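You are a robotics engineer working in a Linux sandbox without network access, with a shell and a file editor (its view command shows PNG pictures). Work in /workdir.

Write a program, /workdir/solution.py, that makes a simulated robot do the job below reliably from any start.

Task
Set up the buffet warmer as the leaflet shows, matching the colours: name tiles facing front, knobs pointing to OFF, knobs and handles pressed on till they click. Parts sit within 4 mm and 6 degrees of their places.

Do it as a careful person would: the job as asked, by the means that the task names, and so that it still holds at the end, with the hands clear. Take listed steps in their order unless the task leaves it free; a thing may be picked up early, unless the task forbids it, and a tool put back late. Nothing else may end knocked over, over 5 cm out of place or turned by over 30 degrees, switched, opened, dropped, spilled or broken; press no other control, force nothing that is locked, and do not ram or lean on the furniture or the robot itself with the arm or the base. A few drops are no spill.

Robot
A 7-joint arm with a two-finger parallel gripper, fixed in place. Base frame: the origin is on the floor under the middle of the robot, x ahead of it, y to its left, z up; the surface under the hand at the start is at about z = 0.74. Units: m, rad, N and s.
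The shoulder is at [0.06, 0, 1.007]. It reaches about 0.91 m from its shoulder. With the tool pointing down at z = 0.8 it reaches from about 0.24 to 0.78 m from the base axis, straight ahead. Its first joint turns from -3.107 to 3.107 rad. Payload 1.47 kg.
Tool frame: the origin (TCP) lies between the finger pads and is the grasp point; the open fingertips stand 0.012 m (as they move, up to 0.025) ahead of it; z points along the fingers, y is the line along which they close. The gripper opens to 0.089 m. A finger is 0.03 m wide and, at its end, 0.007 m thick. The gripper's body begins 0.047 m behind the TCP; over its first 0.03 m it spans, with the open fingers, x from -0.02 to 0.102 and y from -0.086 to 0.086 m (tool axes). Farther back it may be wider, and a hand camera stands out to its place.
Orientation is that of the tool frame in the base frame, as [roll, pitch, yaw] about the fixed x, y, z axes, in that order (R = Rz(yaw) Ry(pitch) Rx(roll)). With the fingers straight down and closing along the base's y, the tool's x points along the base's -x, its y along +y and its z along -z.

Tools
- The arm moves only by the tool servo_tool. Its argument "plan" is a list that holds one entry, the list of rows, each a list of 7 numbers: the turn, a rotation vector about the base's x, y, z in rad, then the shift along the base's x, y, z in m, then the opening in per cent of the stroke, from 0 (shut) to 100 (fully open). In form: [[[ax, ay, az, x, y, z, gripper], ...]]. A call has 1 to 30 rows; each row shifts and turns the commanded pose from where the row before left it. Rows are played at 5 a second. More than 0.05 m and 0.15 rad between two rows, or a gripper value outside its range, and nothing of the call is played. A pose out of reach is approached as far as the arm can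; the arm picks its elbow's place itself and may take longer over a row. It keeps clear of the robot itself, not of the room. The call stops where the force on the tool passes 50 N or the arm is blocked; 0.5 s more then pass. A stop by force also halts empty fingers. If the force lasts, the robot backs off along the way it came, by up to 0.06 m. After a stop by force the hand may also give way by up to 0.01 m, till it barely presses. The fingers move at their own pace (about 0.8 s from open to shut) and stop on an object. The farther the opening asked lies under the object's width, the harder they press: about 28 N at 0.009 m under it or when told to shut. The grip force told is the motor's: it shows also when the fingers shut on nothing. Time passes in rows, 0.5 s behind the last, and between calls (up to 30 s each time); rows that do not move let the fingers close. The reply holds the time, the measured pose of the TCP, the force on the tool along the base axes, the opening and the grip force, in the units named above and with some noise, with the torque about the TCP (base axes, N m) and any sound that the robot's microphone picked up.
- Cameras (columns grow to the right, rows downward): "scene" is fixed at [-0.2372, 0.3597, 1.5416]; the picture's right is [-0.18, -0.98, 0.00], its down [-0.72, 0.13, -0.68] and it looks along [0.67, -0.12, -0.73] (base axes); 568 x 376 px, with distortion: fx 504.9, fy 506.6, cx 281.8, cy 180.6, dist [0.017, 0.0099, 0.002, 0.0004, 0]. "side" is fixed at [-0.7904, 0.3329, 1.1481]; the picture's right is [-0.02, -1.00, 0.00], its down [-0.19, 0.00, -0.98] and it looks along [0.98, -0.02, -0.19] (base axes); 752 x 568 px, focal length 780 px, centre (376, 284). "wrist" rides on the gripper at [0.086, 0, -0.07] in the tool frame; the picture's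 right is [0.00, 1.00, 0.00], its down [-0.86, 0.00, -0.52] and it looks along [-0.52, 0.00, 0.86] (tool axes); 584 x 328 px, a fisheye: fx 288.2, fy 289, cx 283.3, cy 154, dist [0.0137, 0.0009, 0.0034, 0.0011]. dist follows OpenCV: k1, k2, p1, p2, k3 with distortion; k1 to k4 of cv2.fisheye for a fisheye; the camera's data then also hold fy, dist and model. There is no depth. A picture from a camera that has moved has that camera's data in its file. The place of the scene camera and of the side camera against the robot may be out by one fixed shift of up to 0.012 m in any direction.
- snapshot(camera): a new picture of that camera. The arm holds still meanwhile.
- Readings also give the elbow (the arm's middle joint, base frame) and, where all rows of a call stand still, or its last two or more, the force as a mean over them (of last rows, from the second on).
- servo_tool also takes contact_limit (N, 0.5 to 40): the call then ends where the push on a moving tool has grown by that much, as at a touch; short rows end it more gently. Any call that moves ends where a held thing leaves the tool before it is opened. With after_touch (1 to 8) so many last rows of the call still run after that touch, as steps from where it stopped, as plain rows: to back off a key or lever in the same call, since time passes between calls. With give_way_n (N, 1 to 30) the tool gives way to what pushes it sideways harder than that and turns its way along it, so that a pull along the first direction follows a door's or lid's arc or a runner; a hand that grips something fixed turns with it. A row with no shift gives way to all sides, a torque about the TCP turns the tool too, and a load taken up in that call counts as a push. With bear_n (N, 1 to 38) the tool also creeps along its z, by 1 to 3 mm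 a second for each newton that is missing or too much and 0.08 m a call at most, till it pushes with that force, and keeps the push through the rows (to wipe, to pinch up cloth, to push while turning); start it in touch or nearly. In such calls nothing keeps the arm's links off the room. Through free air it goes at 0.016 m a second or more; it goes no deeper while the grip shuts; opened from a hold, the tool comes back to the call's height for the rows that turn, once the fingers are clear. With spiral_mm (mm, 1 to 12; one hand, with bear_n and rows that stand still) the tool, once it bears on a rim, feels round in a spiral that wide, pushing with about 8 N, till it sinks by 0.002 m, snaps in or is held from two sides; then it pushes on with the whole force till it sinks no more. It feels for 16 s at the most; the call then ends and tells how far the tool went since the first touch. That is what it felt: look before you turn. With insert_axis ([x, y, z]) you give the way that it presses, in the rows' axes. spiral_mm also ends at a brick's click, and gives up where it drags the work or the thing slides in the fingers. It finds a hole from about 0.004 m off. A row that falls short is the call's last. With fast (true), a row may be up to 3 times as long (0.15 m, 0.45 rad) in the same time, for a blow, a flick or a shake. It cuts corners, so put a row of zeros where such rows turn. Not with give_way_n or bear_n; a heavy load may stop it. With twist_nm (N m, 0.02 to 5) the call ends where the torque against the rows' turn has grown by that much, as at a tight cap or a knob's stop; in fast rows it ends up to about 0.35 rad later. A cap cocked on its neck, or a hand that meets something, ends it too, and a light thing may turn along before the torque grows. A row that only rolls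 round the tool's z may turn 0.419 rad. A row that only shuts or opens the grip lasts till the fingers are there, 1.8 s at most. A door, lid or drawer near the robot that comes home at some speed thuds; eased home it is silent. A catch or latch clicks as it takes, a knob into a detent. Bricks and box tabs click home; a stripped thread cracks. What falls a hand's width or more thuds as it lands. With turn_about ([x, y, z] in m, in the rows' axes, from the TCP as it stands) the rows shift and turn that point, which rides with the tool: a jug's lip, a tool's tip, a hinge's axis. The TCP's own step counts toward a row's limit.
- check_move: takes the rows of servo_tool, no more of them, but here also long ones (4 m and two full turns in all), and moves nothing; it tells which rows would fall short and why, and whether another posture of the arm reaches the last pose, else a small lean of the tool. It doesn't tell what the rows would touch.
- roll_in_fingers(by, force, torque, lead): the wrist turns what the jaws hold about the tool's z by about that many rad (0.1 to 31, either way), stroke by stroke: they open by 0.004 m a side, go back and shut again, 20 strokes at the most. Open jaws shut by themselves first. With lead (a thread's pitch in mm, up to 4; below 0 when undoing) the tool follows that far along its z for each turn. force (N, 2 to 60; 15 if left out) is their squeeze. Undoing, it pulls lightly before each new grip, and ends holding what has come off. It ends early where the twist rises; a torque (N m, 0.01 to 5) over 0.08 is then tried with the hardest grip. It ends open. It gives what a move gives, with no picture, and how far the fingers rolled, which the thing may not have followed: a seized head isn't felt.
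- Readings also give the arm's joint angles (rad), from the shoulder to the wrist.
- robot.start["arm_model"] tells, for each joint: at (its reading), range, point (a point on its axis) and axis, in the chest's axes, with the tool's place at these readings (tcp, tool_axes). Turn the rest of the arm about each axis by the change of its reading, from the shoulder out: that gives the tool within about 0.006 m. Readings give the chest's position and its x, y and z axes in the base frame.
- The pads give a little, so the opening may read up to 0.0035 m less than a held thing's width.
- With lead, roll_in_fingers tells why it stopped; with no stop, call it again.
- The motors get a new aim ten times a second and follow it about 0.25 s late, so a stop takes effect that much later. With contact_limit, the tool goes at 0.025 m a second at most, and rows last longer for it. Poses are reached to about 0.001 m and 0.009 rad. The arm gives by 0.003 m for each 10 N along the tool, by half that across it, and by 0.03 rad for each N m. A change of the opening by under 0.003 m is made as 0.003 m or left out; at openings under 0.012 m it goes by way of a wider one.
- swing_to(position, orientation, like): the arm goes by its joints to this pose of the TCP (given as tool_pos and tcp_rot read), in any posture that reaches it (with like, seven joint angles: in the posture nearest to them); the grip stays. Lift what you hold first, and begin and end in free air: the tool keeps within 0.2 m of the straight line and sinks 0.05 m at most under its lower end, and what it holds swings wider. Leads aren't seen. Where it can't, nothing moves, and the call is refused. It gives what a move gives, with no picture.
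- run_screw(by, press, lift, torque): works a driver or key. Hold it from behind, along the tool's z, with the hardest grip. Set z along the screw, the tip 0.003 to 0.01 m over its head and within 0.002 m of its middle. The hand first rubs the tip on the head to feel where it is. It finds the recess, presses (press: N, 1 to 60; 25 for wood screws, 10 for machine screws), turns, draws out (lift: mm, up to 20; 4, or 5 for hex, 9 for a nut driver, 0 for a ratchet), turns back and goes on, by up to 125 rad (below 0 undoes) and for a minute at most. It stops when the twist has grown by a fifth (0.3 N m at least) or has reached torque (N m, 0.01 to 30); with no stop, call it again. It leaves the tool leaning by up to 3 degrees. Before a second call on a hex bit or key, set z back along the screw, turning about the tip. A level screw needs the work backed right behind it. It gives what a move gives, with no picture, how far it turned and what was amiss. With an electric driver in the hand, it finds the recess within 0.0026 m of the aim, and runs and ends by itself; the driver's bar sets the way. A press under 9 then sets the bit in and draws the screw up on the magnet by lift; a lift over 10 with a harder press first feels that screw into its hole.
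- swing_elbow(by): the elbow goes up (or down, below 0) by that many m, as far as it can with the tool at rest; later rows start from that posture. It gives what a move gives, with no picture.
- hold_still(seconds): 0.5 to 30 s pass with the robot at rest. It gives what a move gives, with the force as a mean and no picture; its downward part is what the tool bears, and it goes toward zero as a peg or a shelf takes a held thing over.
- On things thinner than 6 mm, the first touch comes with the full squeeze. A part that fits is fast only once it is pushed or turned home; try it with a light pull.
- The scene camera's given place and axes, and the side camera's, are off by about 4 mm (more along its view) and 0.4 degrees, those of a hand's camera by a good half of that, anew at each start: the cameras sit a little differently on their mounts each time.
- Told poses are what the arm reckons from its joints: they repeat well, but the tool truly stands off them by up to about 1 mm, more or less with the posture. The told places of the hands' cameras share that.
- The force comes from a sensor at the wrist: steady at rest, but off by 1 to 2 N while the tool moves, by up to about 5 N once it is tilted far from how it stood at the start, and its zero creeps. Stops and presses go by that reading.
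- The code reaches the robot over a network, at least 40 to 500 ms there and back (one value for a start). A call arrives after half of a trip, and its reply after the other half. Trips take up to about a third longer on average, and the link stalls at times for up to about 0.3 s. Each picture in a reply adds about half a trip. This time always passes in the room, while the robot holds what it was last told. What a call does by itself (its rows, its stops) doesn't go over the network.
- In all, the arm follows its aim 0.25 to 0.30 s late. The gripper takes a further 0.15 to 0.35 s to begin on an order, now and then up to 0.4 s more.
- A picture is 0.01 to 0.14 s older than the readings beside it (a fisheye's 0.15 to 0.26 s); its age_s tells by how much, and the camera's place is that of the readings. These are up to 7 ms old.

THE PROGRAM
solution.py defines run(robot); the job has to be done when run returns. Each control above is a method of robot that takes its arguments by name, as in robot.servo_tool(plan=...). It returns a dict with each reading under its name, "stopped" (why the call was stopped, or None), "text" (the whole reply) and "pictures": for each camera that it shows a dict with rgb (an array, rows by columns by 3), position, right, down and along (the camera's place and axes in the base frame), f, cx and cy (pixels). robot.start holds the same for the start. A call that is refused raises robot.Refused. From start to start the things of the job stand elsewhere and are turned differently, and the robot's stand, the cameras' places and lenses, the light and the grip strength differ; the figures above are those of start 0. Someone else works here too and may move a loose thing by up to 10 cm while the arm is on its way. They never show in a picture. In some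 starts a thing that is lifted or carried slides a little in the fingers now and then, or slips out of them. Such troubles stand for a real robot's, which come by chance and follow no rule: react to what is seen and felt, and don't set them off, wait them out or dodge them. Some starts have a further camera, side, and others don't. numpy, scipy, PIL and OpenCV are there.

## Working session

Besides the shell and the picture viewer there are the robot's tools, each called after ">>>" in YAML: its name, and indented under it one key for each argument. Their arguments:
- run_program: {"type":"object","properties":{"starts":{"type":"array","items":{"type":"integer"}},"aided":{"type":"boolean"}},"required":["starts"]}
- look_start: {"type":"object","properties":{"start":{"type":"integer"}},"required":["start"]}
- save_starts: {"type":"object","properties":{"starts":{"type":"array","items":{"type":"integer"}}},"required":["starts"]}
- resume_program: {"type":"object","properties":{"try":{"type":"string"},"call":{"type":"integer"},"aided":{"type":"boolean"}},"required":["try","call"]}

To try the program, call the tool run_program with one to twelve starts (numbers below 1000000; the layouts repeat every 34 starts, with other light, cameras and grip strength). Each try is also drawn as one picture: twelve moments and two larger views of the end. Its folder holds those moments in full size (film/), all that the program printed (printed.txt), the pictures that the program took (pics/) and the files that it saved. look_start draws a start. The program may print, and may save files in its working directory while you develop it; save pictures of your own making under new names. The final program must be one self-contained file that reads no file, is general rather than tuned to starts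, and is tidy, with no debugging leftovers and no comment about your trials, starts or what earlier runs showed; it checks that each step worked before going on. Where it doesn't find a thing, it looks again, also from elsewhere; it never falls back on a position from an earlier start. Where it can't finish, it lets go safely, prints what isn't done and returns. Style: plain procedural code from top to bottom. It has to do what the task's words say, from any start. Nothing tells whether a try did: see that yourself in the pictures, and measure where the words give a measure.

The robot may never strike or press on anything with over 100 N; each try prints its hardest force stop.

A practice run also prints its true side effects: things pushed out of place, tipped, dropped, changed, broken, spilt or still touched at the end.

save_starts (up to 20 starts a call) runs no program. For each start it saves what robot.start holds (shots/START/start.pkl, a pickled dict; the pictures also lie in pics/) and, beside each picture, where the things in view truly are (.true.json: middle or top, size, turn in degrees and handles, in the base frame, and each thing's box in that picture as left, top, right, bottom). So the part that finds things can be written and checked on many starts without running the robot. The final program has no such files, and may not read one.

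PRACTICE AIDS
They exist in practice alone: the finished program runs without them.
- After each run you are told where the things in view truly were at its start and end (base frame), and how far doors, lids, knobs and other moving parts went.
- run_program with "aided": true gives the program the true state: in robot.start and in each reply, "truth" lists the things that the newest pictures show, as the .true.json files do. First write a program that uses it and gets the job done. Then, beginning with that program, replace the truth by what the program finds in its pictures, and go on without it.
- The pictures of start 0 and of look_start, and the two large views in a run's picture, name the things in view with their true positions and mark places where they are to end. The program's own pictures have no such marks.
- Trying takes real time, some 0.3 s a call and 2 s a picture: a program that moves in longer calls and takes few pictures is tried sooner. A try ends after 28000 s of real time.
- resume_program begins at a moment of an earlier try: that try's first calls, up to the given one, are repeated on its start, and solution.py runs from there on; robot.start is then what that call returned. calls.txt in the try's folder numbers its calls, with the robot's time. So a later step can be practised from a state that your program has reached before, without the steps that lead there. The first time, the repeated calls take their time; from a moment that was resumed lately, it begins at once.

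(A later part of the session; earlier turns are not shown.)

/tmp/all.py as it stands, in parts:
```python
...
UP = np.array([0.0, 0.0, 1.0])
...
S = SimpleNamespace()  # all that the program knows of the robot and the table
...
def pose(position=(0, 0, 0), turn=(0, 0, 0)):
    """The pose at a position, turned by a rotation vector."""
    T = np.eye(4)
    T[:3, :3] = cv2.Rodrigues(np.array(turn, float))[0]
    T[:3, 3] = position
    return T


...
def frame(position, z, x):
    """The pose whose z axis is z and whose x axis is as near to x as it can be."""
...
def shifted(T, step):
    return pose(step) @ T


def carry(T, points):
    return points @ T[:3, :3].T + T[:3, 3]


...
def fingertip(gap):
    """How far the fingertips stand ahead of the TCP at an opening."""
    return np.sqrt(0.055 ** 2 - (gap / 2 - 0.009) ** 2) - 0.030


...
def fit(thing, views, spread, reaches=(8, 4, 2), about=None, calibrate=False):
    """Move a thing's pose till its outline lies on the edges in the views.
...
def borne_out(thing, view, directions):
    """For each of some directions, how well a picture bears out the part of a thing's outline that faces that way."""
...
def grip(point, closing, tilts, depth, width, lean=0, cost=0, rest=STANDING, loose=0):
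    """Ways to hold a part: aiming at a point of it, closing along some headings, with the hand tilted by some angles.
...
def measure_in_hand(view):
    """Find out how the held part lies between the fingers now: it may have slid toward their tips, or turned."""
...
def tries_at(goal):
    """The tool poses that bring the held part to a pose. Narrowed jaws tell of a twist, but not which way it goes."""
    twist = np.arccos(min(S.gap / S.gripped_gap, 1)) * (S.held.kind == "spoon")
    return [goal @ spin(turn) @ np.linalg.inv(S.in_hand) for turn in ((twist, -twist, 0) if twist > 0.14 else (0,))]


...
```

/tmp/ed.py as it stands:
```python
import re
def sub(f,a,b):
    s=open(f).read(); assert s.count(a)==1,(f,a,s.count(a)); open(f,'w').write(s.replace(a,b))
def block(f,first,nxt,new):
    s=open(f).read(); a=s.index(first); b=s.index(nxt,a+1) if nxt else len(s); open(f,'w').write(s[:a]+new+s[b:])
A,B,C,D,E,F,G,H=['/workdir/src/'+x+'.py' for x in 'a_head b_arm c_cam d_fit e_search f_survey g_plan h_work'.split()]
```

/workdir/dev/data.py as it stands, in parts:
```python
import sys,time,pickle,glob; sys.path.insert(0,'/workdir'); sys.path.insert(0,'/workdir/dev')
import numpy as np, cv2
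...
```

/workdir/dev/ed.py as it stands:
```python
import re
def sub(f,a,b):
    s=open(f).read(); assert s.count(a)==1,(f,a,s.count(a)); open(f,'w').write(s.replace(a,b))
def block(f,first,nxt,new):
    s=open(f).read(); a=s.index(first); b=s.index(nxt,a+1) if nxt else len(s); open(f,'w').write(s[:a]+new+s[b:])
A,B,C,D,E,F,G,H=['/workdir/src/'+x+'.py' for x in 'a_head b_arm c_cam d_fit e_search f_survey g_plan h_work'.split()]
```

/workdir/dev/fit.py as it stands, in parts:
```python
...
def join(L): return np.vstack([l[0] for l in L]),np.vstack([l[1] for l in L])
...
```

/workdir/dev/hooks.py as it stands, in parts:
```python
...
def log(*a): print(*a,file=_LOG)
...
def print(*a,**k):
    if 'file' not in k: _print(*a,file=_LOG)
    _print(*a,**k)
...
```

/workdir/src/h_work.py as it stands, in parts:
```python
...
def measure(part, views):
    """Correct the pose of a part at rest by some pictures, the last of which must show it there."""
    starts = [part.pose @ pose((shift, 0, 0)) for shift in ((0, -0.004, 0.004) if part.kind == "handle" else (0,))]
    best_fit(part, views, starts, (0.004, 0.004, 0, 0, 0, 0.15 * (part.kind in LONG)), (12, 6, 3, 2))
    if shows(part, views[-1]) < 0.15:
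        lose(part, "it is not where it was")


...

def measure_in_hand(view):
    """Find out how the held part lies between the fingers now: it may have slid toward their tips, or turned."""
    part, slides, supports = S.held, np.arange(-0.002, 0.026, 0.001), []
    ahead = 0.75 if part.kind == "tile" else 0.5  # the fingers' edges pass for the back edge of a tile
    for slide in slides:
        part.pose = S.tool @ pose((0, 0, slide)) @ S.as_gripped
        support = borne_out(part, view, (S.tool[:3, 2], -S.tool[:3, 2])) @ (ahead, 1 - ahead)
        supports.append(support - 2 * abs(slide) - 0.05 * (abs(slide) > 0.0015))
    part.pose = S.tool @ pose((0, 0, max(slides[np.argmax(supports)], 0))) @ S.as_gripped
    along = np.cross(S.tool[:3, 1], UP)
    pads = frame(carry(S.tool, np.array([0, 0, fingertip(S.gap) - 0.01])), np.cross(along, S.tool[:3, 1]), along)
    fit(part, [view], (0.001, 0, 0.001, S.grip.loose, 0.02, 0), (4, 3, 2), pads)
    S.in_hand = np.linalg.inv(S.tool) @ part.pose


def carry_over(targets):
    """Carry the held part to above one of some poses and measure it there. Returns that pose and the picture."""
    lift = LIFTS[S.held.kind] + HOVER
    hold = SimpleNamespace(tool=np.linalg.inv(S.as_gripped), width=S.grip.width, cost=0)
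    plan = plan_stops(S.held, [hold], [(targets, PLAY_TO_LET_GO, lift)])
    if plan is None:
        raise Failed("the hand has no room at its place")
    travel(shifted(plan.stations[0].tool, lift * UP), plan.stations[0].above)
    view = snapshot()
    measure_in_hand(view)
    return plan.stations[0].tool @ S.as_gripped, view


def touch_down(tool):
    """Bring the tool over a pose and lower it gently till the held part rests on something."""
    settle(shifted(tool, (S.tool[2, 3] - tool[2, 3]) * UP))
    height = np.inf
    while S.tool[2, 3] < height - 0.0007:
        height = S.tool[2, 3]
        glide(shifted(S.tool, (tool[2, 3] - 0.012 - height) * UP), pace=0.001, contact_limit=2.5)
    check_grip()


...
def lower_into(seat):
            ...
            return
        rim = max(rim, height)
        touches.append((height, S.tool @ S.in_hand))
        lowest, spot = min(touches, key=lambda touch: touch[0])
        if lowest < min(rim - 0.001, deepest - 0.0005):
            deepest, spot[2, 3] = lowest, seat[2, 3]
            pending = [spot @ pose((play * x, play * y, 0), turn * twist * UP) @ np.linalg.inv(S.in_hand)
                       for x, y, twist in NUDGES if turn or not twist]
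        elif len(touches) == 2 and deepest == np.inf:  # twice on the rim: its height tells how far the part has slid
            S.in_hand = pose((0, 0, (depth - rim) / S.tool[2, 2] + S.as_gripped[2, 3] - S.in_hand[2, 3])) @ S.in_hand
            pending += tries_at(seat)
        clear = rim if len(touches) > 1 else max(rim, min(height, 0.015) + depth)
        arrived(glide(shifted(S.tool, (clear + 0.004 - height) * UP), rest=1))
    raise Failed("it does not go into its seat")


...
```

```bash
cd /workdir; cat > /tmp/e.py <<'E'
import sys; sys.path.insert(0,'/workdir/dev')
from ed import *
block(H,'def measure_in_hand','def carry_over','''def measure_in_hand(view):
    """Find out how the held part lies between the fingers now: it may have slid down, or turned."""
    part, slides, supports = S.held, np.arange(-0.002, 0.028, 0.001), []
    ahead = 0.75 if part.kind == "tile" else 0.5  # the fingers' edges pass for the back edge of a tile
    for slide in slides:
        part.pose = shifted(S.tool @ S.as_gripped, -slide * UP)
        support = borne_out(part, view, (S.tool[:3, 2], -S.tool[:3, 2])) @ (ahead, 1 - ahead)
        supports.append(support - 2 * abs(slide) - 0.05 * (abs(slide) > 0.0015))
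    part.pose = shifted(S.tool @ S.as_gripped, -max(slides[np.argmax(supports)], 0) * UP)
    along = np.cross(S.tool[:3, 1], UP)
    pads = frame(carry(S.tool, np.array([0, 0, fingertip(S.gap) - 0.01])), np.cross(along, S.tool[:3, 1]), along)
    fit(part, [view], (0.001, 0, 0.001, S.grip.loose, 0.02, 0), (4, 3, 2), pads)
    S.in_hand = np.linalg.inv(S.tool) @ part.pose


''')
sub(H,"(tool[2, 3] - 0.012 - height) * UP), pace=0.001","(tool[2, 3] - 0.03 - height) * UP), pace=0.001")
sub(H,'''        elif len(touches) == 2 and deepest == np.inf:  # twice on the rim: its height tells how far the part has slid
            S.in_hand = pose((0, 0, (depth - rim) / S.tool[2, 2] + S.as_gripped[2, 3] - S.in_hand[2, 3])) @ S.in_hand
            pending += tries_at(seat)
''','')
sub(H,"min(height, 0.015) + depth","min(height, 0.026) + depth")
sub(H,'''    starts = [part.pose @ pose((shift, 0, 0)) for shift in ((0, -0.004, 0.004) if part.kind == "handle" else (0,))]
''','''    shifts = (0, -0.004, 0.004, -0.01, 0.01, -0.016, 0.016) if part.kind == "handle" else (0,)
    starts = [part.pose @ pose((shift, 0, 0)) for shift in shifts]
''')
E
python /tmp/e.py; ./mk dev/none.py; cd dev; python bench_hand.py handle tile spoon lid knob crock 2>&1 | awk '/median/ || /!/ || (/slid /&&!/slid \[ *-?0\.[0-9]* +-?0\.[0-9]* +-?[01]\./)' | cut -c1-150 | head -70
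```

```text
015_start17 13 handle slid [-1.9  0.   3.2] [-0.  -0.2 -0. ]
015_start27 83 spoon true slide [-1.4  0.   0.1] tilt 1 err [-1.   0.   0.4] yaw 6.1 !
015_start27 87 spoon true slide [-0.4 -0.2  0.9] tilt 0 err [-0.5 -0.2  0.6] yaw 7.2 !
015_start27 91 spoon true slide [-0.3  0.4 -0.5] tilt 0 err [-0.1  0.4 -0.3] yaw 4.1 !
015_start41 13 handle slid [-0. -0.  3.] [0. 0. 0.]
015_start41 57 tile true slide [-0.1  1.2  0.4] tilt 0 err [ 0.2  1.2 -0.6] yaw 6.0 !
015_start41 58 tile true slide [0.1 0.3 0.2] tilt 1 err [-0.   0.3  0.1] yaw 6.1 !
015_start47 13 handle slid [-1.4  0.   7.7] [ 0.  0. -0.]
016_start19 13 handle slid [ 0.3 -0.   3.2] [0.  0.2 0. ]
016_start20 42 crock true slide [-1.4  0.3 -2.3] tilt 1 err [-1.3  0.3 -2.2] yaw 0.0 !
016_start20 72 tile true slide [-2.5 -0.4  0.9] tilt 1 err [-2.5 -0.4  0.9] yaw 0.4 !
016_start20 78 tile true slide [-2.1  0.5  0.4] tilt 1 err [-2.1  0.5  0.4] yaw 0.4 !
016_start30 54 crock true slide [ 0.2  5.  10.6] tilt 7 err [ 4.5  3.9 -4.6] yaw 0.0 !
016_start30 82 spoon true slide [2.2 1.6 1.2] tilt 1 err [ 6.1  1.6 -3.4] yaw -0.4 !
016_start30 91 spoon true slide [-2.1 -0.3  0.2] tilt 3 err [-2.1 -0.3  0.2] yaw 14.4 !
016_start41 17 handle slid [-1.  -0.   6.9] [ 0.  -0.2 -0. ]
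016_start41 82 spoon true slide [-1.2 -0.4 -0.5] tilt 1 err [-0.9 -0.4 -1.6] yaw 15.3 !
016_start41 85 spoon true slide [-3.2  0.4 -1.7] tilt 3 err [-3.1  0.4 -1.7] yaw 20.1 !
016_start47 13 handle slid [-0.5 -0.   3. ] [-0.   0.1 -0. ]
016_start6 13 handle slid [-0.  -0.   3.8] [ 0.  -0.1  0. ]
016_start6 25 handle slid [2.9 0.  6.2] [ 0. -0. -0.]
023_start12 21 handle slid [ 0.1 -1.   0.3] [ 0.5 -0.1  0.1]
023_start17 13 handle slid [-3.6  0.   6.1] [ 0. -0. -0.]
023_start17 48 knob true slide [ 0.3  0.4 -5.1] tilt 85 err [ 0.4  0.4 -5. ] yaw 47.1 !
023_start17 51 knob true slide [ 1.1  0.2 -5.8] tilt 87 err [ 1.2  0.2 -5.7] yaw 48.7 !
023_start17 54 knob true slide [ 0.6  1.1 -5.4] tilt 87 err [ -1.8   1.1 -18.3] yaw 49.4 !
023_start3 16 handle slid [ 0.2  1.3 -0.1] [ 1.4  0.1 -0.1]
023_start6 13 handle slid [-0.4 -0.   3. ] [-0.  0. -0.]
023_start6 19 handle slid [-1.   0.  -0.3] [-0.   0.9 -0. ]
knob 55 median [ 0.1  0.1 -0.1  0.5] rms [0.7 0.6 1.2 1.3]
crock 36 median [0.1 0.3 0.4 0. ] rms [1. 1. 1. 0.]
lid 36 median [0.3 0.  0.1 0. ] rms [0.8 0.8 0.5 0. ]
tile 38 median [ 0.  -0.  -0.   0.1] rms [1.  0.4 0.6 1.1]
spoon 22 median [-0.4  0.   0.1  0. ] rms [1.4 0.6 1.1 2.1]
```

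>>> run_program:
  starts: [34,35,38,39,42,43,44,45,48,50,52,55]
  aided: true

```text
start 34: the program ran to its end; ended at 1411 s after 585 calls; force stops 0; side effects: none; picture: runs/026_start34/film.png
truly, at the start (base frame, m): buffet warmer middle [0.6, 0.33, 0.783], turned -44.0 degrees; yellow crock middle [0.283, 0.495, 0.778], turned 41.0 degrees; crock lid middle [0.623, -0.061, 0.763], turned 41.0 degrees; yellow name tile middle [0.367, 0.171, 0.774], turned -52.0 degrees; yellow buffet spoon middle [0.543, 0.048, 0.816], turned -41.0 degrees; red crock middle [0.398, 0.572, 0.778], turned 158.0 degrees; crock lid middle [0.84, -0.143, 0.763], turned 130.0 degrees; red name tile middle [0.275, 0.289, 0.774], turned -52.0 degrees; red buffet spoon middle [0.498, 0.088, 0.816], turned -41.0 degrees; green crock middle [0.198, 0.382, 0.778], turned 38.0 degrees; crock lid middle [0.738, -0.009, 0.763], turned 46.0 degrees; green name tile middle [0.321, 0.23, 0.774], turned -52.0 degrees; green buffet spoon middle [0.453, 0.128, 0.816], turned -41.0 degrees; white heat knob middle [0.332, 0.344, 0.75], turned -22.0 degrees; white heat knob middle [0.402, 0.311, 0.75], turned 36.0 degrees; white heat knob middle [0.418, 0.235, 0.75], turned 24.0 degrees
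truly, at the end (base frame, m): buffet warmer middle [0.6, 0.33, 0.783], turned -44.0 degrees; yellow crock middle [0.527, 0.433, 0.803], turned 10.0 degrees; crock lid middle [0.617, 0.347, 0.859], turned 73.0 degrees; yellow name tile middle [0.441, 0.384, 0.794], turned -44.0 degrees; yellow buffet spoon middle [0.579, 0.486, 0.844], turned -44.0 degrees; red crock middle [0.616, 0.346, 0.803], turned 146.0 degrees; crock lid middle [0.706, 0.259, 0.859], turned 162.0 degrees; red name tile middle [0.531, 0.297, 0.794], turned -44.0 degrees; red buffet spoon middle [0.668, 0.399, 0.844], turned -44.0 degrees; green crock middle [0.706, 0.259, 0.803], turned -4.0 degrees; crock lid middle [0.527, 0.434, 0.859], turned 92.0 degrees; green name tile middle [0.621, 0.21, 0.794], turned -44.0 degrees; green buffet spoon middle [0.758, 0.313, 0.844], turned -44.0 degrees; white heat knob middle [0.482, 0.344, 0.782], turned -44.0 degrees; white heat knob middle [0.661, 0.17, 0.782], turned -45.0 degrees; white heat knob middle [0.572, 0.257, 0.782], turned -46.0 degrees
yellow tile: it has moved
the warmer is set up

start 35: the program ran to its end; ended at 1220 s after 568 calls; force stops 0; side effects: none; picture: runs/026_start35/film.png
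truly, at the start (base frame, m): buffet warmer middle [0.515, 0.401, 0.783], turned -45.0 degrees; yellow crock middle [0.251, 0.555, 0.778], turned 55.0 degrees; crock lid middle [0.558, 0.019, 0.763], turned 46.0 degrees; yellow name tile middle [0.29, 0.278, 0.774], turned -37.0 degrees; yellow buffet spoon middle [0.463, 0.123, 0.816], turned -39.0 degrees; red crock middle [0.349, 0.663, 0.778], turned -125.0 degrees; crock lid middle [0.73, -0.081, 0.763], turned 17.0 degrees; red name tile middle [0.17, 0.369, 0.774], turned -37.0 degrees; red buffet spoon middle [0.416, 0.161, 0.816], turned -39.0 degrees; green crock middle [0.095, 0.514, 0.778], turned -60.0 degrees; crock lid middle [0.679, 0.071, 0.763], turned 45.0 degrees; green name tile middle [0.23, 0.323, 0.774], turned -37.0 degrees; green buffet spoon middle [0.37, 0.199, 0.816], turned -39.0 degrees; white heat knob middle [0.272, 0.444, 0.75], turned -27.0 degrees; white heat knob middle [0.323, 0.38, 0.75], turned -106.0 degrees; white heat knob middle [0.357, 0.328, 0.75], turned 19.0 degrees
truly, at the end (base frame, m): buffet warmer middle [0.515, 0.401, 0.783], turned -45.0 degrees; yellow crock middle [0.443, 0.505, 0.803], turned 56.0 degrees; crock lid middle [0.443, 0.505, 0.859], turned 92.0 degrees; yellow name tile middle [0.355, 0.456, 0.794], turned -45.0 degrees; yellow buffet spoon middle [0.493, 0.558, 0.844], turned -45.0 degrees; red crock middle [0.53, 0.418, 0.803], turned 176.0 degrees; crock lid middle [0.621, 0.329, 0.859], turned 47.0 degrees; red name tile middle [0.445, 0.369, 0.794], turned -44.0 degrees; red buffet spoon middle [0.583, 0.47, 0.844], turned -45.0 degrees; green crock middle [0.621, 0.33, 0.803], turned -120.0 degrees; crock lid middle [0.531, 0.418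, 0.859], turned 91.0 degrees; green name tile middle [0.534, 0.281, 0.794], turned -45.0 degrees; green buffet spoon middle [0.673, 0.382, 0.844], turned -43.0 degrees; white heat knob middle [0.575, 0.241, 0.782], turned -45.0 degrees; white heat knob middle [0.486, 0.328, 0.782], turned -44.0 degrees; white heat knob middle [0.397, 0.416, 0.782], turned -45.0 degrees
the warmer is set up

start 38: the program ran to its end; ended at 1291 s after 587 calls; force stops 0; side effects: none; picture: runs/026_start38/film.png
truly, at the start (base frame, m): buffet warmer middle [0.604, 0.39, 0.783], turned -46.0 degrees; yellow crock middle [0.297, 0.561, 0.778], turned 79.0 degrees; crock lid middle [0.613, 0.015, 0.763], turned 41.0 degrees; yellow name tile middle [0.37, 0.25, 0.774], turned -48.0 degrees; yellow buffet spoon middle [0.543, 0.091, 0.816], turned -48.0 degrees; red crock middle [0.438, 0.636, 0.778], turned 33.0 degrees; crock lid middle [0.789, -0.108, 0.763], turned 116.0 degrees; red name tile middle [0.269, 0.361, 0.774], turned -48.0 degrees; red buffet spoon middle [0.504, 0.135, 0.816], turned -48.0 degrees; green crock middle [0.171, 0.462, 0.778], turned -167.0 degrees; crock lid middle [0.752, 0.063, 0.763], turned 54.0 degrees; green name tile middle [0.32, 0.305, 0.774], turned -48.0 degrees; green buffet spoon middle [0.464, 0.18, 0.816], turned -48.0 degrees; white heat knob middle [0.32, 0.438, 0.75], turned 93.0 degrees; white heat knob middle [0.355, 0.374, 0.75], turned -76.0 degrees; white heat knob middle [0.422, 0.327, 0.75], turned 0.0 degrees
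truly, at the end (base frame, m): buffet warmer middle [0.604, 0.39, 0.783], turned -46.0 degrees; yellow crock middle [0.533, 0.496, 0.803], turned 66.0 degrees; crock lid middle [0.533, 0.496, 0.859], turned 86.0 degrees; yellow name tile middle [0.445, 0.448, 0.794], turned -46.0 degrees; yellow buffet spoon middle [0.586, 0.548, 0.844], turned -45.0 degrees; red crock middle [0.621, 0.406, 0.803], turned -24.0 degrees; crock lid middle [0.708, 0.317, 0.859], turned 162.0 degrees; red name tile middle [0.534, 0.359, 0.794], turned -46.0 degrees; red buffet spoon middle [0.674, 0.458, 0.844], turned -47.0 degrees; green crock middle [0.708, 0.317, 0.803], turned 162.0 degrees; crock lid middle [0.621, 0.406, 0.859], turned 84.0 degrees; green name tile middle [0.621, 0.27, 0.794], turned -45.0 degrees; green buffet spoon middle [0.761, 0.369, 0.844], turned -46.0 degrees; white heat knob middle [0.661, 0.229, 0.782], turned -46.0 degrees; white heat knob middle [0.486, 0.407, 0.782], turned -45.0 degrees; white heat knob middle [0.574, 0.318, 0.782], turned -46.0 degrees
a lid: it is not where it was
the warmer is set up

start 39: the program ran to its end; ended at 1218 s after 599 calls; force stops 0; side effects: none; picture: runs/026_start39/film.png
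truly, at the start (base frame, m): buffet warmer middle [0.578, 0.41, 0.783], turned -39.0 degrees; yellow crock middle [0.28, 0.539, 0.778], turned -31.0 degrees; crock lid middle [0.641, -0.013, 0.763], turned -179.0 degrees; yellow name tile middle [0.392, 0.217, 0.774], turned -55.0 degrees; yellow buffet spoon middle [0.554, 0.103, 0.816], turned -42.0 degrees; red crock middle [0.388, 0.682, 0.778], turned 110.0 degrees; crock lid middle [0.768, -0.126, 0.763], turned -123.0 degrees; red name tile middle [0.306, 0.34, 0.774], turned -55.0 degrees; red buffet spoon middle [0.509, 0.143, 0.816], turned -42.0 degrees; green crock middle [0.167, 0.457, 0.778], turned 122.0 degrees; crock lid middle [0.75, 0.071, 0.763], turned 45.0 degrees; green name tile middle [0.349, 0.279, 0.774], turned -55.0 degrees; green buffet spoon middle [0.464, 0.182, 0.816], turned -42.0 degrees; white heat knob middle [0.333, 0.413, 0.75], turned -47.0 degrees; white heat knob middle [0.376, 0.369, 0.75], turned -95.0 degrees; white heat knob middle [0.415, 0.324, 0.75], turned 16.0 degrees
truly, at the end (base frame, m): buffet warmer middle [0.578, 0.41, 0.783], turned -39.0 degrees; yellow crock middle [0.494, 0.506, 0.803], turned -54.0 degrees; crock lid middle [0.494, 0.507, 0.859], turned -127.0 degrees; yellow name tile middle [0.415, 0.449, 0.794], turned -39.0 degrees; yellow buffet spoon middle [0.541, 0.564, 0.844], turned -39.0 degrees; red crock middle [0.592, 0.429, 0.803], turned 87.0 degrees; crock lid middle [0.691, 0.35, 0.859], turned -72.0 degrees; red name tile middle [0.512, 0.372, 0.794], turned -39.0 degrees; red buffet spoon middle [0.639, 0.486, 0.844], turned -40.0 degrees; green crock middle [0.69, 0.349, 0.803], turned 98.0 degrees; crock lid middle [0.593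, 0.429, 0.859], turned 82.0 degrees; green name tile middle [0.609, 0.293, 0.794], turned -38.0 degrees; green buffet spoon middle [0.737, 0.408, 0.844], turned -39.0 degrees; white heat knob middle [0.654, 0.257, 0.782], turned -38.0 degrees; white heat knob middle [0.459, 0.413, 0.782], turned -39.0 degrees; white heat knob middle [0.556, 0.335, 0.782], turned -39.0 degrees
a knob: the fingers did not get hold of it
the warmer is set up

start 42: the program ran to its end; ended at 1310 s after 604 calls; force stops 0; side effects: none; picture: runs/026_start42/film.png
truly, at the start (base frame, m): buffet warmer middle [0.588, 0.252, 0.783], turned -45.0 degrees; yellow crock middle [0.316, 0.407, 0.778], turned -96.0 degrees; crock lid middle [0.615, -0.11, 0.763], turned 39.0 degrees; yellow name tile middle [0.397, 0.108, 0.774], turned -45.0 degrees; yellow buffet spoon middle [0.532, -0.06, 0.816], turned -63.0 degrees; red crock middle [0.44, 0.533, 0.778], turned -108.0 degrees; crock lid middle [0.823, -0.177, 0.763], turned -58.0 degrees; red name tile middle [0.291, 0.214, 0.774], turned -45.0 degrees; red buffet spoon middle [0.504, -0.007, 0.816], turned -63.0 degrees; green crock middle [0.161, 0.327, 0.778], turned -147.0 degrees; crock lid middle [0.75, -0.071, 0.763], turned 45.0 degrees; green name tile middle [0.344, 0.161, 0.774], turned -45.0 degrees; green buffet spoon middle [0.476, 0.046, 0.816], turned -63.0 degrees; white heat knob middle [0.346, 0.286, 0.75], turned -18.0 degrees; white heat knob middle [0.383, 0.237, 0.75], turned -89.0 degrees; white heat knob middle [0.413, 0.181, 0.75], turned 56.0 degrees
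truly, at the end (base frame, m): buffet warmer middle [0.588, 0.252, 0.783], turned -45.0 degrees; yellow crock middle [0.515, 0.356, 0.803], turned -109.0 degrees; crock lid middle [0.516, 0.356, 0.859], turned 99.0 degrees; yellow name tile middle [0.429, 0.308, 0.794], turned -45.0 degrees; yellow buffet spoon middle [0.568, 0.41, 0.844], turned -45.0 degrees; red crock middle [0.604, 0.267, 0.803], turned -169.0 degrees; crock lid middle [0.693, 0.18, 0.859], turned -28.0 degrees; red name tile middle [0.517, 0.221, 0.794], turned -45.0 degrees; red buffet spoon middle [0.657, 0.32, 0.844], turned -45.0 degrees; green crock middle [0.692, 0.179, 0.803], turned 151.0 degrees; crock lid middle [0.604, 0.269, 0.859], turned 75.0 degrees; green name tile middle [0.606, 0.132, 0.794], turned -45.0 degrees; green buffet spoon middle [0.745, 0.231, 0.844], turned -45.0 degrees; white heat knob middle [0.558, 0.18, 0.782], turned -45.0 degrees; white heat knob middle [0.469, 0.268, 0.782], turned -43.0 degrees; white heat knob middle [0.646, 0.091, 0.782], turned -47.0 degrees
the warmer is set up

start 43: the program ran to its end; ended at 1273 s after 635 calls; force stops 0; side effects: none; picture: runs/026_start43/film.png
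truly, at the start (base frame, m): buffet warmer middle [0.636, 0.318, 0.783], turned -45.0 degrees; yellow crock middle [0.347, 0.463, 0.778], turned 118.0 degrees; crock lid middle [0.648, -0.068, 0.763], turned 41.0 degrees; yellow name tile middle [0.428, 0.151, 0.774], turned -47.0 degrees; yellow buffet spoon middle [0.58, 0.019, 0.816], turned -46.0 degrees; red crock middle [0.456, 0.568, 0.778], turned -45.0 degrees; crock lid middle [0.725, -0.205, 0.763], turned 25.0 degrees; red name tile middle [0.326, 0.26, 0.774], turned -47.0 degrees; red buffet spoon middle [0.539, 0.062, 0.816], turned -46.0 degrees; green crock middle [0.247, 0.331, 0.778], turned -46.0 degrees; crock lid middle [0.785, -0.036, 0.763], turned 45.0 degrees; green name tile middle [0.377, 0.206, 0.774], turned -47.0 degrees; green buffet spoon middle [0.498, 0.106, 0.816], turned -46.0 degrees; white heat knob middle [0.373, 0.309, 0.75], turned 97.0 degrees; white heat knob middle [0.436, 0.29, 0.75], turned -105.0 degrees; white heat knob middle [0.459, 0.214, 0.75], turned 27.0 degrees
truly, at the end (base frame, m): buffet warmer middle [0.636, 0.318, 0.783], turned -45.0 degrees; yellow crock middle [0.564, 0.423, 0.803], turned 107.0 degrees; crock lid middle [0.652, 0.334, 0.859], turned 41.0 degrees; yellow name tile middle [0.477, 0.374, 0.794], turned -44.0 degrees; yellow buffet spoon middle [0.616, 0.475, 0.844], turned -45.0 degrees; red crock middle [0.653, 0.334, 0.803], turned -74.0 degrees; crock lid middle [0.562, 0.422, 0.859], turned 43.0 degrees; red name tile middle [0.566, 0.286, 0.794], turned -45.0 degrees; red buffet spoon middle [0.705, 0.387, 0.844], turned -44.0 degrees; green crock middle [0.741, 0.246, 0.803], turned -60.0 degrees; crock lid middle [0.741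, 0.247, 0.859], turned 60.0 degrees; green name tile middle [0.655, 0.198, 0.794], turned -44.0 degrees; green buffet spoon middle [0.794, 0.299, 0.844], turned -43.0 degrees; white heat knob middle [0.696, 0.158, 0.782], turned -45.0 degrees; white heat knob middle [0.518, 0.333, 0.782], turned -44.0 degrees; white heat knob middle [0.607, 0.245, 0.782], turned -43.0 degrees
the warmer is set up

start 44: the program ran to its end; ended at 1251 s after 629 calls; force stops 0; side effects: none; picture: runs/026_start44/film.png
truly, at the start (base frame, m): buffet warmer middle [0.539, 0.311, 0.783], turned -40.0 degrees; yellow crock middle [0.275, 0.498, 0.778], turned 90.0 degrees; crock lid middle [0.597, -0.079, 0.763], turned 49.0 degrees; yellow name tile middle [0.343, 0.138, 0.774], turned -53.0 degrees; yellow buffet spoon middle [0.506, -0.021, 0.816], turned -50.0 degrees; red crock middle [0.388, 0.602, 0.778], turned -10.0 degrees; crock lid middle [0.793, -0.182, 0.763], turned -171.0 degrees; red name tile middle [0.252, 0.258, 0.774], turned -53.0 degrees; red buffet spoon middle [0.468, 0.025, 0.816], turned -50.0 degrees; green crock middle [0.146, 0.338, 0.778], turned 117.0 degrees; crock lid middle [0.7, -0.014, 0.763], turned 134.0 degrees; green name tile middle [0.297, 0.198, 0.774], turned -53.0 degrees; green buffet spoon middle [0.429, 0.071, 0.816], turned -50.0 degrees; white heat knob middle [0.288, 0.331, 0.75], turned -47.0 degrees; white heat knob middle [0.327, 0.282, 0.75], turned -5.0 degrees; white heat knob middle [0.387, 0.217, 0.75], turned 25.0 degrees
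truly, at the end (base frame, m): buffet warmer middle [0.539, 0.311, 0.783], turned -40.0 degrees; yellow crock middle [0.458, 0.408, 0.803], turned 36.0 degrees; crock lid middle [0.554, 0.329, 0.859], turned 106.0 degrees; yellow name tile middle [0.376, 0.352, 0.794], turned -40.0 degrees; yellow buffet spoon middle [0.504, 0.466, 0.844], turned -40.0 degrees; red crock middle [0.554, 0.329, 0.803], turned -80.0 degrees; crock lid middle [0.65, 0.248, 0.859], turned -136.0 degrees; red name tile middle [0.472, 0.272, 0.794], turned -40.0 degrees; red buffet spoon middle [0.601, 0.385, 0.844], turned -39.0 degrees; green crock middle [0.649, 0.249, 0.803], turned 76.0 degrees; crock lid middle [0.457, 0.41, 0.859], turned -175.0 degrees; green name tile middle [0.568, 0.193, 0.794], turned -40.0 degrees; green buffet spoon middle [0.697, 0.305, 0.844], turned -40.0 degrees; white heat knob middle [0.612, 0.156, 0.782], turned -38.0 degrees; white heat knob middle [0.42, 0.316, 0.782], turned -41.0 degrees; white heat knob middle [0.516, 0.236, 0.782], turned -38.0 degrees
a lid: the fingers did not get hold of it
the warmer is set up

start 45: the program ran to its end; ended at 1273 s after 631 calls; force stops 0; side effects: none; picture: runs/026_start45/film.png
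truly, at the start (base frame, m): buffet warmer middle [0.608, 0.322, 0.783], turned -48.0 degrees; yellow crock middle [0.28, 0.472, 0.778], turned -88.0 degrees; crock lid middle [0.624, -0.052, 0.763], turned 57.0 degrees; yellow name tile middle [0.384, 0.136, 0.774], turned -47.0 degrees; yellow buffet spoon middle [0.526, 0.013, 0.816], turned -46.0 degrees; red crock middle [0.427, 0.613, 0.778], turned -165.0 degrees; crock lid middle [0.815, -0.124, 0.763], turned 13.0 degrees; red name tile middle [0.281, 0.246, 0.774], turned -47.0 degrees; red buffet spoon middle [0.484, 0.056, 0.816], turned -46.0 degrees; green crock middle [0.179, 0.365, 0.778], turned -127.0 degrees; crock lid middle [0.75, 0.0, 0.763], turned 45.0 degrees; green name tile middle [0.332, 0.191, 0.774], turned -47.0 degrees; green buffet spoon middle [0.442, 0.099, 0.816], turned -46.0 degrees; white heat knob middle [0.308, 0.321, 0.75], turned -27.0 degrees; white heat knob middle [0.39, 0.309, 0.75], turned -42.0 degrees; white heat knob middle [0.453, 0.252, 0.75], turned 17.0 degrees
truly, at the end (base frame, m): buffet warmer middle [0.608, 0.322, 0.783], turned -48.0 degrees; yellow crock middle [0.541, 0.43, 0.803], turned -106.0 degrees; crock lid middle [0.625, 0.338, 0.859], turned 84.0 degrees; yellow name tile middle [0.452, 0.387, 0.794], turned -48.0 degrees; yellow buffet spoon middle [0.596, 0.48, 0.844], turned -46.0 degrees; red crock middle [0.625, 0.337, 0.803], turned 145.0 degrees; crock lid middle [0.709, 0.244, 0.859], turned 55.0 degrees; red name tile middle [0.536, 0.293, 0.794], turned -48.0 degrees; red buffet spoon middle [0.68, 0.387, 0.844], turned -47.0 degrees; green crock middle [0.709, 0.245, 0.803], turned 173.0 degrees; crock lid middle [0.541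, 0.431, 0.859], turned 87.0 degrees; green name tile middle [0.62, 0.2, 0.794], turned -48.0 degrees; green buffet spoon middle [0.764, 0.294, 0.844], turned -45.0 degrees; white heat knob middle [0.491, 0.344, 0.782], turned -47.0 degrees; white heat knob middle [0.574, 0.251, 0.782], turned -48.0 degrees; white heat knob middle [0.658, 0.158, 0.782], turned -49.0 degrees
the warmer is set up

start 48: the program ran to its end; ended at 1135 s after 557 calls; force stops 0; side effects: none; picture: runs/026_start48/film.png
truly, at the start (base frame, m): buffet warmer middle [0.541, 0.401, 0.783], turned -47.0 degrees; yellow crock middle [0.288, 0.567, 0.778], turned -35.0 degrees; crock lid middle [0.555, 0.013, 0.763], turned 43.0 degrees; yellow name tile middle [0.323, 0.236, 0.774], turned -44.0 degrees; yellow buffet spoon middle [0.483, 0.098, 0.816], turned -28.0 degrees; red crock middle [0.375, 0.666, 0.778], turned 149.0 degrees; crock lid middle [0.704, -0.113, 0.763], turned -95.0 degrees; red name tile middle [0.215, 0.34, 0.774], turned -44.0 degrees; red buffet spoon middle [0.43, 0.126, 0.816], turned -28.0 degrees; green crock middle [0.131, 0.499, 0.778], turned -34.0 degrees; crock lid middle [0.679, 0.071, 0.763], turned 45.0 degrees; green name tile middle [0.269, 0.288, 0.774], turned -44.0 degrees; green buffet spoon middle [0.376, 0.153, 0.816], turned -28.0 degrees; white heat knob middle [0.227, 0.439, 0.75], turned -1.0 degrees; white heat knob middle [0.322, 0.387, 0.75], turned -79.0 degrees; white heat knob middle [0.356, 0.33, 0.75], turned 5.0 degrees
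truly, at the end (base frame, m): buffet warmer middle [0.541, 0.401, 0.783], turned -47.0 degrees; yellow crock middle [0.473, 0.509, 0.803], turned -38.0 degrees; crock lid middle [0.473, 0.509, 0.859], turned 117.0 degrees; yellow name tile middle [0.384, 0.465, 0.794], turned -48.0 degrees; yellow buffet spoon middle [0.527, 0.559, 0.844], turned -48.0 degrees; red crock middle [0.557, 0.417, 0.803], turned 72.0 degrees; crock lid middle [0.557, 0.417, 0.859], turned -53.0 degrees; red name tile middle [0.469, 0.373, 0.794], turned -47.0 degrees; red buffet spoon middle [0.612, 0.467, 0.844], turned -47.0 degrees; green crock middle [0.641, 0.325, 0.803], turned -81.0 degrees; crock lid middle [0.642, 0.324, 0.859], turned 72.0 degrees; green name tile middle [0.553, 0.28, 0.794], turned -48.0 degrees; green buffet spoon middle [0.697, 0.375, 0.844], turned -46.0 degrees; white heat knob middle [0.592, 0.238, 0.782], turned -47.0 degrees; white heat knob middle [0.423, 0.422, 0.782], turned -47.0 degrees; white heat knob middle [0.508, 0.33, 0.782], turned -47.0 degrees
the warmer is set up

start 50: the program ran to its end; ended at 1592 s after 739 calls; force stops 0; side effects: none; picture: runs/026_start50/film.png
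truly, at the start (base frame, m): buffet warmer middle [0.635, 0.284, 0.783], turned -47.0 degrees; yellow crock middle [0.359, 0.522, 0.778], turned 49.0 degrees; crock lid middle [0.655, -0.085, 0.763], turned 37.0 degrees; yellow name tile middle [0.421, 0.128, 0.774], turned -44.0 degrees; yellow buffet spoon middle [0.561, -0.028, 0.816], turned -41.0 degrees; red crock middle [0.464, 0.584, 0.778], turned 137.0 degrees; crock lid middle [0.879, -0.189, 0.763], turned -80.0 degrees; red name tile middle [0.312, 0.232, 0.774], turned -44.0 degrees; red buffet spoon middle [0.516, 0.012, 0.816], turned -41.0 degrees; green crock middle [0.266, 0.355, 0.778], turned -151.0 degrees; crock lid middle [0.785, -0.036, 0.763], turned 45.0 degrees; green name tile middle [0.366, 0.18, 0.774], turned -44.0 degrees; green buffet spoon middle [0.471, 0.052, 0.816], turned -41.0 degrees; white heat knob middle [0.38, 0.327, 0.75], turned -14.0 degrees; white heat knob middle [0.394, 0.257, 0.75], turned -89.0 degrees; white heat knob middle [0.451, 0.201, 0.75], turned 52.0 degrees
truly, at the end (base frame, m): buffet warmer middle [0.636, 0.284, 0.783], turned -47.0 degrees; yellow crock middle [0.568, 0.392, 0.803], turned 31.0 degrees; crock lid middle [0.567, 0.391, 0.859], turned 95.0 degrees; yellow name tile middle [0.479, 0.346, 0.794], turned -47.0 degrees; yellow buffet spoon middle [0.621, 0.442, 0.844], turned -48.0 degrees; red crock middle [0.653, 0.3, 0.803], turned 106.0 degrees; crock lid middle [0.739, 0.208, 0.859], turned -19.0 degrees; red name tile middle [0.565, 0.255, 0.794], turned -47.0 degrees; red buffet spoon middle [0.706, 0.351, 0.844], turned -46.0 degrees; green crock middle [0.739, 0.207, 0.803], turned 177.0 degrees; crock lid middle [0.653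, 0.3, 0.859], turned 79.0 degrees; green name tile middle [0.65, 0.164, 0.794], turned -47.0 degrees; green buffet spoon middle [0.792, 0.259, 0.844], turned -46.0 degrees; white heat knob middle [0.689, 0.122, 0.782], turned -47.0 degrees; white heat knob middle [0.518, 0.304, 0.782], turned -45.0 degrees; white heat knob middle [0.603, 0.213, 0.782], turned -48.0 degrees
red crock: the fingers did not get hold of it
a lid: it is not in the fingers
a lid: it is not in the fingers
the warmer is set up

start 52: the program ran to its end; ended at 1313 s after 587 calls; force stops 0; side effects: none; picture: runs/026_start52/film.png
truly, at the start (base frame, m): buffet warmer middle [0.575, 0.279, 0.783], turned -44.0 degrees; yellow crock middle [0.326, 0.457, 0.778], turned -147.0 degrees; crock lid middle [0.618, -0.11, 0.763], turned 45.0 degrees; yellow name tile middle [0.384, 0.101, 0.774], turned -45.0 degrees; yellow buffet spoon middle [0.54, -0.044, 0.816], turned -31.0 degrees; red crock middle [0.426, 0.557, 0.778], turned 69.0 degrees; crock lid middle [0.826, -0.189, 0.763], turned 55.0 degrees; red name tile middle [0.278, 0.207, 0.774], turned -45.0 degrees; red buffet spoon middle [0.488, -0.012, 0.816], turned -31.0 degrees; green crock middle [0.228, 0.324, 0.778], turned -114.0 degrees; crock lid middle [0.75, -0.071, 0.763], turned 45.0 degrees; green name tile middle [0.331, 0.154, 0.774], turned -45.0 degrees; green buffet spoon middle [0.437, 0.019, 0.816], turned -31.0 degrees; white heat knob middle [0.335, 0.286, 0.75], turned -7.0 degrees; white heat knob middle [0.376, 0.221, 0.75], turned -98.0 degrees; white heat knob middle [0.438, 0.196, 0.75], turned 50.0 degrees
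truly, at the end (base frame, m): buffet warmer middle [0.575, 0.279, 0.783], turned -44.0 degrees; yellow crock middle [0.501, 0.383, 0.803], turned -132.0 degrees; crock lid middle [0.502, 0.383, 0.859], turned 106.0 degrees; yellow name tile middle [0.416, 0.334, 0.794], turned -44.0 degrees; yellow buffet spoon middle [0.553, 0.437, 0.844], turned -45.0 degrees; red crock middle [0.591, 0.296, 0.803], turned -4.0 degrees; crock lid middle [0.681, 0.209, 0.859], turned 85.0 degrees; red name tile middle [0.504, 0.247, 0.794], turned -44.0 degrees; red buffet spoon middle [0.643, 0.349, 0.844], turned -45.0 degrees; green crock middle [0.68, 0.208, 0.803], turned -144.0 degrees; crock lid middle [0.591, 0.296, 0.859], turned 76.0 degrees; green name tile middle [0.594, 0.159, 0.794], turned -44.0 degrees; green buffet spoon middle [0.732, 0.262, 0.844], turned -44.0 degrees; white heat knob middle [0.635, 0.119, 0.782], turned -44.0 degrees; white heat knob middle [0.456, 0.294, 0.782], turned -45.0 degrees; white heat knob middle [0.546, 0.207, 0.782], turned -44.0 degrees
the warmer is set up

start 55: the program ran to its end; ended at 1180 s after 573 calls; force stops 0; side effects: none; picture: runs/026_start55/film.png
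truly, at the start (base frame, m): buffet warmer middle [0.58, 0.463, 0.783], turned -44.0 degrees; yellow crock middle [0.293, 0.633, 0.778], turned 138.0 degrees; crock lid middle [0.611, 0.099, 0.763], turned 44.0 degrees; yellow name tile middle [0.382, 0.312, 0.774], turned -41.0 degrees; yellow buffet spoon middle [0.543, 0.152, 0.816], turned -44.0 degrees; red crock middle [0.399, 0.746, 0.778], turned -86.0 degrees; crock lid middle [0.706, -0.039, 0.763], turned -122.0 degrees; red name tile middle [0.27, 0.412, 0.774], turned -41.0 degrees; red buffet spoon middle [0.5, 0.194, 0.816], turned -44.0 degrees; green crock middle [0.196, 0.508, 0.778], turned 141.0 degrees; crock lid middle [0.741, 0.144, 0.763], turned 36.0 degrees; green name tile middle [0.326, 0.362, 0.774], turned -41.0 degrees; green buffet spoon middle [0.457, 0.235, 0.816], turned -44.0 degrees; white heat knob middle [0.319, 0.509, 0.75], turned -61.0 degrees; white heat knob middle [0.387, 0.447, 0.75], turned -109.0 degrees; white heat knob middle [0.44, 0.394, 0.75], turned -13.0 degrees
truly, at the end (base frame, m): buffet warmer middle [0.58, 0.463, 0.783], turned -44.0 degrees; yellow crock middle [0.506, 0.565, 0.803], turned 163.0 degrees; crock lid middle [0.687, 0.391, 0.859], turned 15.0 degrees; yellow name tile middle [0.421, 0.517, 0.794], turned -44.0 degrees; yellow buffet spoon middle [0.558, 0.619, 0.844], turned -44.0 degrees; red crock middle [0.595, 0.477, 0.803], turned -118.0 degrees; crock lid middle [0.597, 0.478, 0.859], turned -75.0 degrees; red name tile middle [0.51, 0.43, 0.794], turned -44.0 degrees; red buffet spoon middle [0.647, 0.533, 0.844], turned -44.0 degrees; green crock middle [0.687, 0.392, 0.803], turned 96.0 degrees; crock lid middle [0.505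, 0.565, 0.859], turned 67.0 degrees; green name tile middle [0.601, 0.343, 0.794], turned -44.0 degrees; green buffet spoon middle [0.738, 0.446, 0.844], turned -44.0 degrees; white heat knob middle [0.552, 0.39, 0.782], turned -42.0 degrees; white heat knob middle [0.642, 0.303, 0.782], turned -46.0 degrees; white heat knob middle [0.462, 0.477, 0.782], turned -45.0 degrees
yellow crock: the fingers did not get hold of it
the warmer is set up
```

```bash
cd /workdir; cp -r src /tmp/src_026; cat > dev/digest.py <<'E'
import sys,glob,re,numpy as np
for f in sorted(glob.glob('/workdir/runs/%s*/log.txt'%sys.argv[1])):
    txt=open(f).read(); out=[]
    for blk in re.split(r'\n(?=t\d+ TAKE)',txt)[1:]:
        h=blk.split(); kind=h[2]; n=len(re.findall(r'\n +above',blk)); tags=[]
        if n>1: tags.append('taps%d'%n)
        for s in re.findall(r'slid \[(.*?)\]',blk):
            s=np.array(s.split(),float)
            if np.linalg.norm(s)>2.5: tags.append('slid%.0f'%np.linalg.norm(s))
        for e,y,t in re.findall(r'TRUE in hand-est \[(.*?)\] yaw (\S+) tilt (\d+)',blk):
            e=np.array(e.split(),float)
            if np.linalg.norm(e)>2.8 or int(t)>2 or kind in('tile','spoon','knob') and abs(float(y))>3: tags.append('hand%s y%s t%s'%(e,y,t))
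        for e,y,t in re.findall(r'TRUE placed-est \[(.*?)\] yaw (\S+) tilt (\d+)',blk):
            e=np.array(e.split(),float)
            if np.linalg.norm(e)>2.8 or int(t)>1 or kind in('tile','spoon','knob') and abs(float(y))>2.5: tags.append('placed%s y%s t%s'%(e,y,t))
        for s in re.findall(r'shows (\S+)',blk):
            if float(s)<.28: tags.append('shows'+s)
        for k,ok,s in re.findall(r'SITS (\w+) \w+ (\w+) (\S+)',blk):
            if ok!='True' or float(s)<.25: tags.append('sits-%s %s %s'%(k,ok,s))
        if "'bear_n': 10" in blk: tags.append('top')
        if 'refused' in blk: tags.append('refused')
        if 'swing ended' in blk: tags.append('swingend')
        if len(re.findall('pointer',blk))>1: tags.append('pointer'+','.join(re.findall(r'pointer \w+ (\S+)',blk)))
        tags+=re.findall(r'\n(\w+ \w+: [^\n]*)',blk)
        if tags: out.append('%s %s: %s'%(h[0],kind,' '.join(tags)))
    print(f.split('/')[-2],' | '.join(out))
E
python dev/digest.py 026
```

```text
026_start34 t103 handle: taps3 | t189 handle: taps3 | t359 knob: taps2 | t427 knob: taps2 | t940 tile: yellow tile: it has moved
026_start35 t153 handle: taps2
026_start38 t94 handle: taps3 shows0.22 | t175 handle: taps2 | t321 knob: taps2 | t518 crock: slid3 | t670 lid: shows0.01 a lid: it is not where it was | t753 lid: taps3 slid5
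026_start39 t285 knob: a knob: the fingers did not get hold of it | t323 knob: taps3 | t397 knob: taps4 | t994 spoon: hand[ 3.5 -0.6 -0.5] y-0.3 t0
026_start42 t94 handle: taps3 shows0.25 shows0.23 | t253 knob: taps2 | t329 knob: pointer-3.0,-0.3 | t987 tile: taps2 | t1213 spoon: swingend
026_start43 t153 handle: shows0.18 | t341 knob: placed[0.2 0.5 0.1] y-3.4 t0 pointer-2.6,-0.9 | t419 crock: slid4 | t615 lid: taps8 slid4 hand[ 1.4 -0.2 -4.2] y132.7 t4 | t937 tile: taps6 hand[-3.7  0.   6.8] y-0.1 t6 | t1032 spoon: hand[-0.4 -0.5 -1.1] y-17.3 t1 | t1180 spoon: hand[-1.1 -1.3 -0.8] y-19.7 t1
026_start44 t186 handle: shows0.27 | t317 knob: taps2 | t379 knob: taps2 pointer-3.4,1.4 | t726 lid: a lid: the fingers did not get hold of it
026_start45 t136 handle: taps5 | t400 knob: pointer2.6,-1.5 | t598 crock: slid3 | t996 spoon: hand[ 0.3  0.6 -0.2] y-17.2 t1 | t1059 spoon: hand[-1.1 -0.6  0.7] y-16.0 t1 | t1129 spoon: taps8 hand[-1.   0.4 -0.2] y17.1 t1 placed[0.8 1.5 0.2] y3.0 t0
026_start48 t275 knob: taps2
026_start50 t92 handle: shows0.27 | t141 handle: taps2 shows0.20 | t282 knob: taps6 | t381 knob: taps3 | t463 knob: taps3 pointer2.6,-0.5 | t637 crock: red crock: the fingers did not get hold of it | t738 crock: slid7 | t877 lid: placed[-125.7    0.2    0.2] y141.9 t0 a lid: it is not in the fingers | t995 lid: a lid: it is not in the fingers | t1213 tile: taps4 slid3 | t1298 spoon: taps5
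026_start52 t96 handle: shows0.26 | t234 knob: taps4
026_start55 t86 handle: shows0.27 | t277 knob: taps4 | t352 knob: taps2 | t421 crock: yellow crock: the fingers did not get hold of it
```

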